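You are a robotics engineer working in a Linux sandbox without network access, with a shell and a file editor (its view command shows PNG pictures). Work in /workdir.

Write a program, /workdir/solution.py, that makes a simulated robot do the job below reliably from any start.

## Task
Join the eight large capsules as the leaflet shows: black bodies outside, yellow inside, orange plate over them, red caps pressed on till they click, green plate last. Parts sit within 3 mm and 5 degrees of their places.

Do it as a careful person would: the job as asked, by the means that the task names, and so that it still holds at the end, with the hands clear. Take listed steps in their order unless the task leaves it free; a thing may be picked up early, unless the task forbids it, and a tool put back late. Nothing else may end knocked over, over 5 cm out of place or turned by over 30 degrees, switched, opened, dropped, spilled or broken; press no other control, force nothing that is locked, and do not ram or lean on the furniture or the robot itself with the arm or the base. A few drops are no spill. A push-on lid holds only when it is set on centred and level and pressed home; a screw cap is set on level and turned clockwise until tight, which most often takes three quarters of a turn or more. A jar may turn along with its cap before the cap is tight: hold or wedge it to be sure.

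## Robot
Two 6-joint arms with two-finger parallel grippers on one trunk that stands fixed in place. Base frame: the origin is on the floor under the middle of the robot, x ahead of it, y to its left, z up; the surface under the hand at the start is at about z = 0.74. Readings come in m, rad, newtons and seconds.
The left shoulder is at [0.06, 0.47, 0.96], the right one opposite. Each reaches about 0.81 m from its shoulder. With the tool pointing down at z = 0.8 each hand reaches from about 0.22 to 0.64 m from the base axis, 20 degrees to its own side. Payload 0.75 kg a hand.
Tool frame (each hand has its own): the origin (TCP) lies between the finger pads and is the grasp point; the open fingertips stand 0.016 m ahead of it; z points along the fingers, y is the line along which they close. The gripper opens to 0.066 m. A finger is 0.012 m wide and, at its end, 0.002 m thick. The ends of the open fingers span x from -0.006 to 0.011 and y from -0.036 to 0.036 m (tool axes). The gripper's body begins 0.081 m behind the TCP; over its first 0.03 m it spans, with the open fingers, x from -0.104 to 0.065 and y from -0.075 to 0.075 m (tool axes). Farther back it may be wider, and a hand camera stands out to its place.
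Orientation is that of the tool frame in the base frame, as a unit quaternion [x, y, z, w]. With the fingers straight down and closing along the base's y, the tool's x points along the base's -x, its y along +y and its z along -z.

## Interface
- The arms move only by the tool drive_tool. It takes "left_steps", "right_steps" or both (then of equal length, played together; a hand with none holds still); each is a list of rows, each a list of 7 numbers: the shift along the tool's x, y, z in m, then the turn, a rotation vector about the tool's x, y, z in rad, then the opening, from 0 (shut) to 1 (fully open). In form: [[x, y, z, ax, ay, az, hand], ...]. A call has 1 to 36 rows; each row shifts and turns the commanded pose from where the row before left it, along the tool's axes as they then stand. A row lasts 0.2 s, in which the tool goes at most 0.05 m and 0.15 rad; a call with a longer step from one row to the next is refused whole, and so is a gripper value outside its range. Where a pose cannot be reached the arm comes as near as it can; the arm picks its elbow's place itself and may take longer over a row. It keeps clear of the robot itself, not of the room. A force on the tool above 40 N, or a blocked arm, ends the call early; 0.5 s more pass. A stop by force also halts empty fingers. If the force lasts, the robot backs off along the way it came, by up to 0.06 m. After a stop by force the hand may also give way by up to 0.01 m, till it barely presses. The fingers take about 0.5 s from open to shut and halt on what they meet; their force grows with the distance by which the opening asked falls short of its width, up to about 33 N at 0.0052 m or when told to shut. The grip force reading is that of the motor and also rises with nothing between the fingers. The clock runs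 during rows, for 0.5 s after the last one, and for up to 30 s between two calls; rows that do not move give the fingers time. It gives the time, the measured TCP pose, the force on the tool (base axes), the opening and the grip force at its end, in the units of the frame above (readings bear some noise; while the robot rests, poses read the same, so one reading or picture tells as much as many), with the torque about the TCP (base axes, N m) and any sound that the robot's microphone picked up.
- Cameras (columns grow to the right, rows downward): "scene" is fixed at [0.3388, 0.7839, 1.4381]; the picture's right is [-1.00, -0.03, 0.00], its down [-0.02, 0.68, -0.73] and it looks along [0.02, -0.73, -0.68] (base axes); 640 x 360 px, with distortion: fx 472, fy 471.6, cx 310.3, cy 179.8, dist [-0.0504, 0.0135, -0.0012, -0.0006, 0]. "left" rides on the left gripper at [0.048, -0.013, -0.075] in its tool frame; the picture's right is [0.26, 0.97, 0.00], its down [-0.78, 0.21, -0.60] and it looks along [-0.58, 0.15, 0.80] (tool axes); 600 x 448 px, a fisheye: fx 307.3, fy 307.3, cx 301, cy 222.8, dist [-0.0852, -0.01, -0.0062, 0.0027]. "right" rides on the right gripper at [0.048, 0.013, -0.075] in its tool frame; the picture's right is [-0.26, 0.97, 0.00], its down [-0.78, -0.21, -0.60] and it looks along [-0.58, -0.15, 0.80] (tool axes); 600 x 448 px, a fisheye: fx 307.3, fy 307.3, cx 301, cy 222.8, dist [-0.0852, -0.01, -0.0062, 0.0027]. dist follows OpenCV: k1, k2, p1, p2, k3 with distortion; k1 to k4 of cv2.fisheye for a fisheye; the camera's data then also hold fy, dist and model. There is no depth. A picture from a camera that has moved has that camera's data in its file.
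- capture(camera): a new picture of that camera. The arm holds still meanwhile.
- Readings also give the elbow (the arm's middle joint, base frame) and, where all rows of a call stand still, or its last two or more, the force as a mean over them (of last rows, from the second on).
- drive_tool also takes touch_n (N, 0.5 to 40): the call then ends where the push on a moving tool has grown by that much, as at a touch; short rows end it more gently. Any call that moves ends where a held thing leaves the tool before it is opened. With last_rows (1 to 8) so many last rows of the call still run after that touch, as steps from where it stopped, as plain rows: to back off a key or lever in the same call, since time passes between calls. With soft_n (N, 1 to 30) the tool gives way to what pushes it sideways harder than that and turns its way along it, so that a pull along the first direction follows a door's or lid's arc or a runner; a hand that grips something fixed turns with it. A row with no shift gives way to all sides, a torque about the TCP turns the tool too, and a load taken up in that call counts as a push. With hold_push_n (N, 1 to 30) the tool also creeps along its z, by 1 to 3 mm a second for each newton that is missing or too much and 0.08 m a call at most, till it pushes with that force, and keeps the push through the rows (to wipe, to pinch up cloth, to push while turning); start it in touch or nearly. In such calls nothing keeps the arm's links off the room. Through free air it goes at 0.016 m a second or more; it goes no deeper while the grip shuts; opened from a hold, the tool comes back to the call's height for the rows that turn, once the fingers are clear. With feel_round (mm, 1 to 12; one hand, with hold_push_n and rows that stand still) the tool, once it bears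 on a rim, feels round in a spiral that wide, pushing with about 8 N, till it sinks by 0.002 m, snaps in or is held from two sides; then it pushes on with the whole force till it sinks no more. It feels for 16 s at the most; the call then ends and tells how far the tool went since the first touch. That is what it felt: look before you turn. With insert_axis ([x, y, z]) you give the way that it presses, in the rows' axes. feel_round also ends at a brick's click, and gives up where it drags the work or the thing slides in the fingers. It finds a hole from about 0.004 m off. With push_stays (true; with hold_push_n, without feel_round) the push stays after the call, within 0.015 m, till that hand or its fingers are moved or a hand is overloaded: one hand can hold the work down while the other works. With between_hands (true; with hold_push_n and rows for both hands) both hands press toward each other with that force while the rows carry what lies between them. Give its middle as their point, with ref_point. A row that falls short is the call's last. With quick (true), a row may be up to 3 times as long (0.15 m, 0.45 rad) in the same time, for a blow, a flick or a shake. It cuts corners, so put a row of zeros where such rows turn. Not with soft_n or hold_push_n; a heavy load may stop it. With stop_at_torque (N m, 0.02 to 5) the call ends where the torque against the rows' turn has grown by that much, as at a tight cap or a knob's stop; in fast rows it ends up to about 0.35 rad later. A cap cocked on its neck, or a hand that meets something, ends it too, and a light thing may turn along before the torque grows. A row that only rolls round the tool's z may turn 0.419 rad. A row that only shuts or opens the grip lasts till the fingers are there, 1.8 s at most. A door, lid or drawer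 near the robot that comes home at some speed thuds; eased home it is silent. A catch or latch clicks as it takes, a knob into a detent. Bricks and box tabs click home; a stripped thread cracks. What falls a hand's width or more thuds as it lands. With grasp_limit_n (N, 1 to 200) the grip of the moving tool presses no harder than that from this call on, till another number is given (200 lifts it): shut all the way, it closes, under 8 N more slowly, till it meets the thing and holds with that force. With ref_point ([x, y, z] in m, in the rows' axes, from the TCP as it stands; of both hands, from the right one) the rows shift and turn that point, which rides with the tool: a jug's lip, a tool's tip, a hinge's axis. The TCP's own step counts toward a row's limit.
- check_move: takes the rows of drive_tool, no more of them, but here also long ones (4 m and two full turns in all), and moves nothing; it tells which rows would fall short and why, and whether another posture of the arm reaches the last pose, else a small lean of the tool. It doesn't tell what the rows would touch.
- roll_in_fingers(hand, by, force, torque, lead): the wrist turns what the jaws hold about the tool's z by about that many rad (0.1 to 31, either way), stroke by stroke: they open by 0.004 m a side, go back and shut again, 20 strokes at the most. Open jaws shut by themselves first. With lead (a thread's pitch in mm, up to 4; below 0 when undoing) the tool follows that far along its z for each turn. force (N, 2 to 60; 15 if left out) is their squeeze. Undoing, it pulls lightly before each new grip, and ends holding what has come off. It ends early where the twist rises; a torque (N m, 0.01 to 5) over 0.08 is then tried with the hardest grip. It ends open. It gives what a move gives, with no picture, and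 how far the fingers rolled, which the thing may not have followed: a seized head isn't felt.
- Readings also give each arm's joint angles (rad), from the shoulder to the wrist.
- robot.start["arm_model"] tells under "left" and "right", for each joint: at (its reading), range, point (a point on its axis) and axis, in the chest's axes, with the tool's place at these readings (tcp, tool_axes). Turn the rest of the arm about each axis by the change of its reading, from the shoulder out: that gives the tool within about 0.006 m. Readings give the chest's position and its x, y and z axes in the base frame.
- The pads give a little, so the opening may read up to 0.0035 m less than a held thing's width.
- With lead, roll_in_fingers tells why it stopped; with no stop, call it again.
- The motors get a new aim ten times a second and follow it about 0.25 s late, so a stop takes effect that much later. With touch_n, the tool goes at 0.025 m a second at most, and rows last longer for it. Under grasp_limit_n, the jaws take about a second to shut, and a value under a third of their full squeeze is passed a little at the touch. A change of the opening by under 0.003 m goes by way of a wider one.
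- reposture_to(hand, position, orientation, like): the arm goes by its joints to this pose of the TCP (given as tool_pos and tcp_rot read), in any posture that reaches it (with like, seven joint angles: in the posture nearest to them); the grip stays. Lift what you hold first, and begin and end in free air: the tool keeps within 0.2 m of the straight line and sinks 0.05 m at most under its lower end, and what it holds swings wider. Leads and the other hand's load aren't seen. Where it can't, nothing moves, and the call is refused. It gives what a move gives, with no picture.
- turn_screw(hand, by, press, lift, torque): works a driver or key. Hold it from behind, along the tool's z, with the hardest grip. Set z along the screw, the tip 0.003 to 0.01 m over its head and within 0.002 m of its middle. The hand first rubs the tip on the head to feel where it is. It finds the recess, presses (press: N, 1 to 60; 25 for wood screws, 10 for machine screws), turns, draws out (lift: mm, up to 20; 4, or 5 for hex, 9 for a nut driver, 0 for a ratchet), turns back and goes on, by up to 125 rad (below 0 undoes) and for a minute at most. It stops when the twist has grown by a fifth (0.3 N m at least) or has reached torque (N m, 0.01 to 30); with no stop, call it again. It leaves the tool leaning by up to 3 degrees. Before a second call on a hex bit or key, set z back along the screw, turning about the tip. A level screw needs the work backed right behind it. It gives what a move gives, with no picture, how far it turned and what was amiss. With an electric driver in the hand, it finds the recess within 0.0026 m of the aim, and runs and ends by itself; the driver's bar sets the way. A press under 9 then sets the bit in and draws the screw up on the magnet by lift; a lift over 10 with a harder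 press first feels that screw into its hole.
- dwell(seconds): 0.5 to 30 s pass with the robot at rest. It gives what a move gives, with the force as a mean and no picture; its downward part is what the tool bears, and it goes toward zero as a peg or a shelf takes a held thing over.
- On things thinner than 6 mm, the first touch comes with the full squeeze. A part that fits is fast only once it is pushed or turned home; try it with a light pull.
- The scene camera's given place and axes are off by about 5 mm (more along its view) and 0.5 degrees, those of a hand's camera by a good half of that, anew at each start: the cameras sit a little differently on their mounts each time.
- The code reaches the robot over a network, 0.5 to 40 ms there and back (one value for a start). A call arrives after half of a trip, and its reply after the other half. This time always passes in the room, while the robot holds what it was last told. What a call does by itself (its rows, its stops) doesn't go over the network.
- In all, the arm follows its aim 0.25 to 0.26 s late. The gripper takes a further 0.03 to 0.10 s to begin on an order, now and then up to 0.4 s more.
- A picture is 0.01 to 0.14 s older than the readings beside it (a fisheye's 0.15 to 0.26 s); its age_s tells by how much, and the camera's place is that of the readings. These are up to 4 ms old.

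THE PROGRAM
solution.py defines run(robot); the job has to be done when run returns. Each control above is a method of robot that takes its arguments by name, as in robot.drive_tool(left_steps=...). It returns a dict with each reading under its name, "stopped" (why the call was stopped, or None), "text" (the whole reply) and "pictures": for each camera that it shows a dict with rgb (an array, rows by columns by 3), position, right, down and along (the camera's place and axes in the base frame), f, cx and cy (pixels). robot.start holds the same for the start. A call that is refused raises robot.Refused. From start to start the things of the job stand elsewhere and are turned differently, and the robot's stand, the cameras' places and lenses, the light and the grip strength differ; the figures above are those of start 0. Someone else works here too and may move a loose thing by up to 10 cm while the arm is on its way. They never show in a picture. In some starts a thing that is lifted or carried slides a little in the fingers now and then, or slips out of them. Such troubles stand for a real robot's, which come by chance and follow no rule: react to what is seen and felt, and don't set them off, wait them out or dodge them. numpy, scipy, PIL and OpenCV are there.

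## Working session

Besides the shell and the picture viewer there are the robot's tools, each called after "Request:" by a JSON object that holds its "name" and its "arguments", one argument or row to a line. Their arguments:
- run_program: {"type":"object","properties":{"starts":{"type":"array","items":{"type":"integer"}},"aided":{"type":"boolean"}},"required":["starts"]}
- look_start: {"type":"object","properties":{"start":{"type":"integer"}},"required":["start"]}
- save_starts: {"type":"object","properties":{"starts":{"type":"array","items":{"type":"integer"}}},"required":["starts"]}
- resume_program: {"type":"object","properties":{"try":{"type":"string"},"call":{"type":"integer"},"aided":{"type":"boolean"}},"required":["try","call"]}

Start 0 reads:
time: 0.0
left_tool_pos: [0.4296, 0.2751, 1.0083]
left_tcp_rot: [0.002, 1.0, 0.004, -0.009]
left_wrist_force: [0.5, -0.4, 1.0]
left_moment: [-0.04, -0.04, 0.01]
left_finger_gap: 0.0658
left_gripper_force: 0.0
left_joint angles: [0.485, 0.22, 0.0, 1.457, 0.002, 1.485, 0.48]
left_elbow: [0.1686, 0.4147, 1.2383]
right_tool_pos: [0.3404, -0.0889, 1.0038]
right_tcp_rot: [-0.003, 1.0, -0.008, -0.007]
right_wrist_force: [-0.1, 0.0, 0.3]
right_moment: [-0.01, 0.0, 0.0]
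right_finger_gap: 0.0662
right_gripper_force: 0.0
right_joint angles: [0.935, 0.424, 0.0, 1.166, 0.002, 1.573, 0.93]
right_elbow: [0.1642, -0.3236, 1.211]
chest position: [0.0, 0.0, 0.9601]
chest axes: [[1.0, 0.0, 0.0], [0.0, 1.0, 0.0], [0.0, 0.0, 1.0]]
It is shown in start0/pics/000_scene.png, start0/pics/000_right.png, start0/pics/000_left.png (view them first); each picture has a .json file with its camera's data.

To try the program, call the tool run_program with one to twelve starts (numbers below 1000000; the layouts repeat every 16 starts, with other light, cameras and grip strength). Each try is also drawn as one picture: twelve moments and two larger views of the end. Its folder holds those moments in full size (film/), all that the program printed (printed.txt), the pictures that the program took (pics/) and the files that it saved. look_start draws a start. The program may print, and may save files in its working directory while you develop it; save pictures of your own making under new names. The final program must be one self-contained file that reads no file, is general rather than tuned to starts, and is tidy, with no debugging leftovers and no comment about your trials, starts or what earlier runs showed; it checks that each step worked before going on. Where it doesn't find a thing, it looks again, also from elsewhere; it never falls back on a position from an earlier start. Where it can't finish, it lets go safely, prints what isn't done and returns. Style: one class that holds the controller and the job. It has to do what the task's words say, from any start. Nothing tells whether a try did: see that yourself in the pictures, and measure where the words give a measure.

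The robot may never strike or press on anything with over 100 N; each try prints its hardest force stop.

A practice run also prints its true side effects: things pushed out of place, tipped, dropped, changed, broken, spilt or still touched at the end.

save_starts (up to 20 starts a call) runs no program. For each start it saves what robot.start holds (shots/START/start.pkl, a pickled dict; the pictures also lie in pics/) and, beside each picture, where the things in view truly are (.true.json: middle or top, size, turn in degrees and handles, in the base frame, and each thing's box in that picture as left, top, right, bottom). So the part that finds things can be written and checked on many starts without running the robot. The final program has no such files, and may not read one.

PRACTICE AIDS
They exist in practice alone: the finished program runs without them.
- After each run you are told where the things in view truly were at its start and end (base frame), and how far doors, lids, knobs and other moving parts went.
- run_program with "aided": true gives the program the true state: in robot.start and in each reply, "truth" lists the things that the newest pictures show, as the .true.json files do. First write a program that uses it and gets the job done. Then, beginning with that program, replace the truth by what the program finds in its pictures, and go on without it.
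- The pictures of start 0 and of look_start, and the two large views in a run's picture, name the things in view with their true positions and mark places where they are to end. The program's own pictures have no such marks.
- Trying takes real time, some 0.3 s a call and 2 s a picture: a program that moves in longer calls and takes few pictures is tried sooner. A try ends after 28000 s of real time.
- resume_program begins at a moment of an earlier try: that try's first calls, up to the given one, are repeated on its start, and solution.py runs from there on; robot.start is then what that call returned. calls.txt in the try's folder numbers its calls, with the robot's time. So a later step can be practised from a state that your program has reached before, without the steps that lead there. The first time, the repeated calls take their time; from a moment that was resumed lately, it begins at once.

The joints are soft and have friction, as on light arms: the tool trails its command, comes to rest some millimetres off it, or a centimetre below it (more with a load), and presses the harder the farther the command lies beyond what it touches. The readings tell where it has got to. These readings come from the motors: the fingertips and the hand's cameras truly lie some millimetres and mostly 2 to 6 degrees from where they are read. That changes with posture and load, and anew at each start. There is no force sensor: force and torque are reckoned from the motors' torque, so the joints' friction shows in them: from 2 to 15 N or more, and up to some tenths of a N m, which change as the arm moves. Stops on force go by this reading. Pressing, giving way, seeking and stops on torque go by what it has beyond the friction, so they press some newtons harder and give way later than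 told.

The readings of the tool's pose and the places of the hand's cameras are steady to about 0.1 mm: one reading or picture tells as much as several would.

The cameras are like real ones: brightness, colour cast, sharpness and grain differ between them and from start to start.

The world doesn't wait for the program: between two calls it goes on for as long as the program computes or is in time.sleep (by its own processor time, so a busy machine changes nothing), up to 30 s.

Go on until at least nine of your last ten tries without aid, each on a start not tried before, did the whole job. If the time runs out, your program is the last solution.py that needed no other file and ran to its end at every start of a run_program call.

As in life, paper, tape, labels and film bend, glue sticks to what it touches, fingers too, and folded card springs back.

```bash
cd /workdir; ls -laR . | head -50; cat start0/pics/*.json; nproc; free -g; python3 -c "import cv2, scipy, numpy; print(cv2.__version__, scipy.__version__, numpy.__version__)"; pip list 2>/dev/null
```

```text
.:
total 16
drwxr-xr-x  4 agent agent 4096 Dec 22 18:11 .
drwxr-xr-x 22 root  root  4096 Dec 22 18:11 ..
drwxr-xr-x  2 agent agent 4096 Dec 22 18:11 pics
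drwxr-xr-x  3 agent agent 4096 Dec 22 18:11 start0

./pics:
total 8
drwxr-xr-x 2 agent agent 4096 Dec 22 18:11 .
drwxr-xr-x 4 agent agent 4096 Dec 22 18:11 ..

./start0:
total 12
drwxr-xr-x 3 agent agent 4096 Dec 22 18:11 .
drwxr-xr-x 4 agent agent 4096 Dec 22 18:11 ..
drwxr-xr-x 2 agent agent 4096 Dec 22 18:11 pics

./start0/pics:
total 1024
drwxr-xr-x 2 agent agent   4096 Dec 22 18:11 .
drwxr-xr-x 3 agent agent   4096 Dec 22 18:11 ..
-rw-r--r-- 1 agent agent    273 Jan  1  1970 000_left.json
-rw-r--r-- 1 agent agent 335742 Jan  1  1970 000_left.png
-rw-r--r-- 1 agent agent    276 Jan  1  1970 000_right.json
-rw-r--r-- 1 agent agent 349561 Jan  1  1970 000_right.png
-rw-r--r-- 1 agent agent    278 Jan  1  1970 000_scene.json
-rw-r--r-- 1 agent agent 337443 Jan  1  1970 000_scene.png
{"position": [0.3824, 0.263, 1.0835], "right": [-0.2524, 0.9675, 0.0146], "down": [0.7868, 0.1964, 0.5851], "along": [0.5631, 0.1591, -0.8109], "f": 307.3, "cx": 301.0, "cy": 222.8, "fy": 307.3, "dist": [-0.0852, -0.01, -0.0062, 0.0027], "model": "fisheye", "age_s": 0.195}{"position": [0.2932, -0.0748, 1.0787], "right": [0.2504, 0.968, -0.0173], "down": [0.7848, -0.1924, 0.5892], "along": [0.5671, -0.1611, -0.8078], "f": 307.3, "cx": 301.0, "cy": 222.8, "fy": 307.3, "dist": [-0.0852, -0.01, -0.0062, 0.0027], "model": "fisheye", "age_s": 0.168}{"position": [0.3388, 0.7839, 1.4381], "right": [-0.9995, -0.0308, 0.0], "down": [-0.0211, 0.6841, -0.7291], "along": [0.0225, -0.7287, -0.6845], "f": 472.0, "cx": 310.3, "cy": 179.8, "fy": 471.6, "dist": [-0.0504, 0.0135, -0.0012, -0.0006, 0], "model": "radial", "age_s": 0.11}2
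               total        used        free      shared  buff/cache   available
Mem:               3           0           3           0           0           3
Swap:              0           0           0
4.12.0 1.16.1 2.3.5
```

View /workdir/start0/pics/000_scene.png

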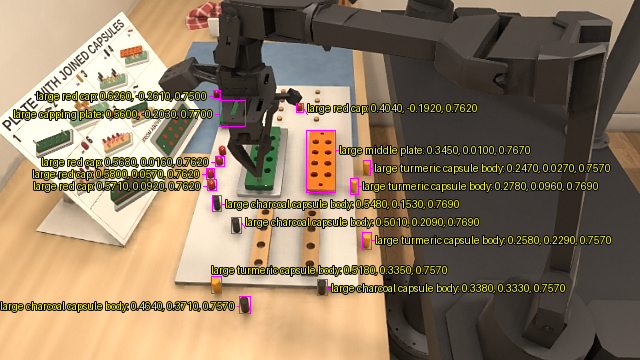

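View /workdir/start0/pics/000_right.png

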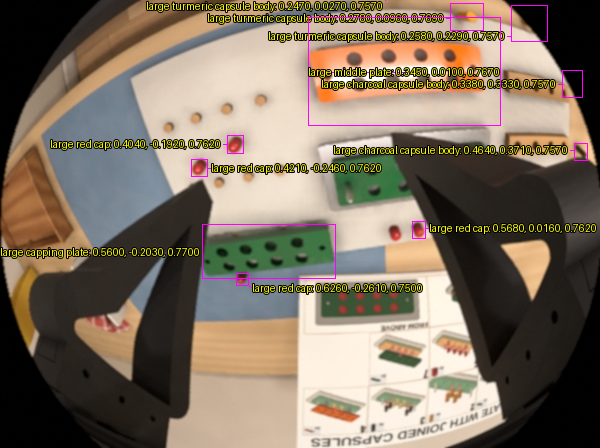

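View /workdir/start0/pics/000_left.png

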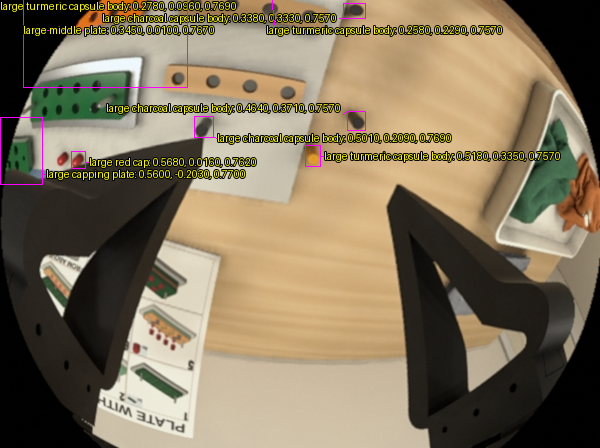

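Request:
{"name": "save_starts", "arguments": {
  "starts": [0,1,2,3,4,5,6,7,8,9,10,11,12,13,14,15]
}}

```text
shots/0: start.pkl, pics/000_scene.true.json, pics/000_right.true.json, pics/000_left.true.json
shots/1: start.pkl, pics/000_scene.true.json, pics/000_right.true.json, pics/000_left.true.json
shots/2: start.pkl, pics/000_scene.true.json, pics/000_right.true.json, pics/000_left.true.json
shots/3: start.pkl, pics/000_scene.true.json, pics/000_right.true.json, pics/000_left.true.json
shots/4: start.pkl, pics/000_scene.true.json, pics/000_right.true.json, pics/000_left.true.json
shots/5: start.pkl, pics/000_scene.true.json, pics/000_right.true.json, pics/000_left.true.json
shots/6: start.pkl, pics/000_scene.true.json, pics/000_right.true.json, pics/000_left.true.json
shots/7: start.pkl, pics/000_scene.true.json, pics/000_right.true.json, pics/000_left.true.json
shots/8: start.pkl, pics/000_scene.true.json, pics/000_right.true.json, pics/000_left.true.json
shots/9: start.pkl, pics/000_scene.true.json, pics/000_right.true.json, pics/000_left.true.json
shots/10: start.pkl, pics/000_scene.true.json, pics/000_right.true.json, pics/000_left.true.json
shots/11: start.pkl, pics/000_scene.true.json, pics/000_right.true.json, pics/000_left.true.json
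shots/12: start.pkl, pics/000_scene.true.json, pics/000_right.true.json, pics/000_left.true.json
shots/13: start.pkl, pics/000_scene.true.json, pics/000_right.true.json, pics/000_left.true.json
shots/14: start.pkl, pics/000_scene.true.json, pics/000_right.true.json, pics/000_left.true.json
shots/15: start.pkl, pics/000_scene.true.json, pics/000_right.true.json, pics/000_left.true.json
```

```bash
cd /workdir; ls -R shots/0; cat shots/0/pics/000_scene.true.json; echo; python3 -c "
import pickle
s=pickle.load(open('shots/0/start.pkl','rb'))
for k,v in s.items():
    if k=='pictures':
        for c,p in v.items(): print(c,{a:(b if a!='rgb' else b.shape) for a,b in p.items()})
    else: print(k,':',v)
"
```

```text
shots/0:
pics
start.pkl

shots/0/pics:
000_left.json
000_left.png
000_left.true.json
000_right.json
000_right.png
000_right.true.json
000_scene.json
000_scene.png
000_scene.true.json
{"time_s": 0.0, "things": [{"name": "large charcoal capsule body", "centre": [0.464, 0.371, 0.757], "size": [0.014, 0.014, 0.034], "yaw": 73.0, "tilt": 0, "foot_top_z": [0.74, 0.774], "box": [239, 296, 250, 313]}, {"name": "large turmeric capsule body", "centre": [0.247, 0.027, 0.757], "size": [0.014, 0.014, 0.034], "yaw": -11.0, "tilt": 0, "foot_top_z": [0.74, 0.774], "box": [363, 160, 370, 175]}, {"name": "large turmeric capsule body", "centre": [0.278, 0.096, 0.769], "size": [0.014, 0.014, 0.034], "yaw": -41.0, "tilt": 0, "foot_top_z": [0.752, 0.786], "box": [350, 178, 358, 194]}, {"name": "large charcoal capsule body", "centre": [0.501, 0.209, 0.769], "size": [0.014, 0.014, 0.034], "yaw": -117.0, "tilt": 0, "foot_top_z": [0.752, 0.786], "box": [231, 217, 241, 233]}, {"name": "large charcoal capsule body", "centre": [0.338, 0.333, 0.757], "size": [0.014, 0.014, 0.034], "yaw": 119.0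, "tilt": 0, "foot_top_z": [0.74, 0.774], "box": [317, 279, 327, 295]}, {"name": "large turmeric capsule body", "centre": [0.258, 0.229, 0.757], "size": [0.014, 0.014, 0.034], "yaw": 29.0, "tilt": 0, "foot_top_z": [0.74, 0.774], "box": [362, 232, 371, 249]}, {"name": "large turmeric capsule body", "centre": [0.518, 0.335, 0.757], "size": [0.014, 0.014, 0.034], "yaw": 127.0, "tilt": 0, "foot_top_z": [0.74, 0.774], "box": [211, 276, 221, 293]}, {"name": "large charcoal capsule body", "centre": [0.548, 0.153, 0.769], "size": [0.014, 0.014, 0.034], "yaw": -35.0, "tilt": 0, "foot_top_z": [0.752, 0.786], "box": [212, 195, 221, 211]}, {"name": "large middle plate", "centre": [0.345, 0.01, 0.767], "size": [0.196, 0.058, 0.006], "yaw": -90.0, "tilt": 0, "foot_top_z": [0.764, 0.77], "box": [306, 130, 335, 192]}, {"name": "large capping plate", "centre": [0.56, -0.203, 0.77], "size": [0.196, 0.058, 0.013], "yaw": -90.0, "tilt": 0, "foot_top_z": [0.764, 0.777], "box": [219, 100, 245, 126]}, {"name": "large red cap", "centre": [0.626, -0.261, 0.75], "size": [0.017, 0.017, 0.02], "yaw": 163.0, "tilt": 0, "foot_top_z": [0.74, 0.76], "box": [213, 90, 220, 98]}, {"name": "large red cap", "centre": [0.421, -0.246, 0.762], "size": [0.017, 0.017, 0.02], "yaw": 117.0, "tilt": 0, "foot_top_z": [0.752, 0.772]}, {"name": "large red cap", "centre": [0.404, -0.192, 0.762], "size": [0.017, 0.017, 0.02], "yaw": 146.0, "tilt": 0, "foot_top_z": [0.752, 0.772], "box": [296, 103, 303, 112]}, {"name": "large red cap", "centre": [0.58, 0.057, 0.762], "size": [0.017, 0.017, 0.02], "yaw": 12.0, "tilt": 0, "foot_top_z": [0.752, 0.772], "box": [206, 168, 214, 179]}, {"name": "large red cap", "centre": [0.568, 0.016, 0.762], "size": [0.017, 0.017, 0.02], "yaw": -108.0, "tilt": 0, "foot_top_z": [0.752, 0.772],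 "box": [215, 156, 224, 166]}, {"name": "large red cap", "centre": [0.571, 0.092, 0.762], "size": [0.017, 0.017, 0.02], "yaw": -118.0, "tilt": 0, "foot_top_z": [0.752, 0.772], "box": [207, 179, 216, 190]}]}
stopped : None
text : time: 0.0
left_tool_pos: [0.4296, 0.2751, 1.0083]
left_tcp_rot: [0.002, 1.0, 0.004, -0.009]
left_wrist_force: [0.5, -0.4, 1.0]
left_moment: [-0.04, -0.04, 0.01]
left_finger_gap: 0.0658
left_gripper_force: 0.0
left_joint angles: [0.485, 0.22, 0.0, 1.457, 0.002, 1.485, 0.48]
left_elbow: [0.1686, 0.4147, 1.2383]
right_tool_pos: [0.3404, -0.0889, 1.0038]
right_tcp_rot: [-0.003, 1.0, -0.008, -0.007]
right_wrist_force: [-0.1, 0.0, 0.3]
right_moment: [-0.01, 0.0, 0.0]
right_finger_gap: 0.0662
right_gripper_force: 0.0
right_joint angles: [0.935, 0.424, 0.0, 1.166, 0.002, 1.573, 0.93]
right_elbow: [0.1642, -0.3236, 1.211]
chest position: [0.0, 0.0, 0.9601]
chest axes: [[1.0, 0.0, 0.0], [0.0, 1.0, 0.0], [0.0, 0.0, 1.0]]
time : 0.0
left_tool_pos : [0.4296, 0.2751, 1.0083]
left_tcp_rot : [0.002, 1.0, 0.004, -0.009]
left_wrist_force : [0.5, -0.4, 1.0]
left_moment : [-0.04, -0.04, 0.01]
left_finger_gap : 0.0658
left_gripper_force : 0.0
left_joint angles : [0.485, 0.22, 0.0, 1.457, 0.002, 1.485, 0.48]
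left_elbow : [0.1686, 0.4147, 1.2383]
right_tool_pos : [0.3404, -0.0889, 1.0038]
right_tcp_rot : [-0.003, 1.0, -0.008, -0.007]
right_wrist_force : [-0.1, 0.0, 0.3]
right_moment : [-0.01, 0.0, 0.0]
right_finger_gap : 0.0662
right_gripper_force : 0.0
right_joint angles : [0.935, 0.424, 0.0, 1.166, 0.002, 1.573, 0.93]
right_elbow : [0.1642, -0.3236, 1.211]
chest position : [0.0, 0.0, 0.9601]
chest axes : [[1.0, 0.0, 0.0], [0.0, 1.0, 0.0], [0.0, 0.0, 1.0]]
scene {'position': array([0.3388, 0.7839, 1.4381]), 'right': array([-0.9995, -0.0308,  0.    ]), 'down': array([-0.0211,  0.6841, -0.7291]), 'along': array([ 0.0225, -0.7287, -0.6845]), 'f': 472.0, 'cx': 310.3, 'cy': 179.8, 'fy': 471.6, 'dist': array([-0.0504,  0.0135, -0.0012, -0.0006,  0.    ]), 'model': 'radial', 'age_s': 0.11, 'rgb': (360, 640, 3)}
right {'position': array([ 0.2932, -0.0748,  1.0787]), 'right': array([ 0.2504,  0.968 , -0.0173]), 'down': array([ 0.7848, -0.1924,  0.5892]), 'along': array([ 0.5671, -0.1611, -0.8078]), 'f': 307.3, 'cx': 301.0, 'cy': 222.8, 'fy': 307.3, 'dist': array([-0.0852, -0.01  , -0.0062,  0.0027]), 'model': 'fisheye', 'age_s': 0.168, 'rgb': (448, 600, 3)}
left {'position': array([0.3824, 0.263 , 1.0835]), 'right': array([-0.2524,  0.9675,  0.0146]), 'down': array([0.7868, 0.1964, 0.5851]), 'along': array([ 0.5631,  0.1591, -0.8109]), 'f': 307.3, 'cx': 301.0, 'cy': 222.8, 'fy': 307.3, 'dist': array([-0.0852, -0.01  , -0.0062,  0.0027]), 'model': 'fisheye', 'age_s': 0.195, 'rgb': (448, 600, 3)}
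arm_model : {'left': {'at': [0.4845, 0.21921, 0.0, 1.4577, 0.00122, 1.48475, 0.47927], 'range': [[-3.05433, 3.05433], [-1.81514, 1.22173], [0.0, 0.0], [0.03491, 3.10669], [-3.05433, 3.05433], [-1.8326, 2.19911], [-3.05433, 3.05433]], 'point': [[0.06, 0.47, -0.048], [0.06, 0.47, 0.0], [0.06, 0.47, 0.0], [0.1692, 0.4125, 0.2799], [0.3451, 0.3199, 0.2587], [0.4331, 0.2736, 0.2481], [0.4312, 0.2745, 0.1434]], 'axis': [[0.0, 0.0, -1.0], [0.4658, 0.8849, 0.0], [0.0, 0.0, 0.0], [0.4658, 0.8849, 0.0], [-0.8799, 0.4631, 0.1059], [0.4657, 0.885, -0.0012], [0.0183, -0.0083, 0.9998]], 'slides': [False, False, False, False, False, False, False], 'tcp': [0.4296, 0.2753, 0.0484], 'tool_axes': [[-0.9998, 0.0042, 0.0175], [0.0043, 1.0, 0.0082], [-0.0175, 0.0083, -0.9998]]}, 'right': {'at': [0.93585, 0.42342, 0.0, 1.16658, 0.0014, 1.57324, 0.92991], 'range': [[-3.05433, 3.05433], [-1.81514, 1.22173], [0.0, 0.0], [0.03491, 3.10669], [-3.05433, 3.05433], [-1.8326, 2.19911], [-3.05433, 3.05433]], 'point': [[0.06, -0.47, -0.0481], [0.06, -0.47, 0.0], [0.06, -0.47, 0.0], [0.1653, -0.3271, 0.249], [0.2839, -0.1661, 0.2452], [0.3433, -0.0856, 0.2433], [0.3418, -0.0873, 0.1386]], 'axis': [[0.0, 0.0, 1.0], [-0.8051, 0.5932, 0.0], [0.0, 0.0, 0.0], [-0.8051, 0.5932, 0.0], [0.5931, 0.8049, -0.0192], [-0.805, 0.5932, 0.0013], [-0.0138, -0.0166, -0.9998]], 'slides': [False, False, False, False, False, False, False], 'tcp': [0.3406, -0.0889, 0.0436], 'tool_axes': [[-0.9999, -0.0049, 0.0131], [-0.0051, 0.9999, -0.0165], [-0.0131, -0.0166, -0.9998]]}}
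```

```bash
cd /workdir; mkdir -p v; python3 -c "
import cv2, numpy as np
for k in range(4):
    ims=[cv2.imread(f'shots/{i}/pics/000_scene.png') for i in range(4*k,4*k+4)]
    m=np.vstack([np.hstack(ims[:2]),np.hstack(ims[2:])])
    cv2.imwrite(f'v/scenes{k}.png',cv2.resize(m,None,fx=1.4,fy=1.4,interpolation=cv2.INTER_CUBIC))
im=cv2.imread('shots/0/pics/000_scene.png')
cv2.imwrite('v/s0.png',cv2.resize(im[0:330,0:420],None,fx=3.5,fy=3.5,interpolation=cv2.INTER_CUBIC))
"
```

```text
(no output)
```

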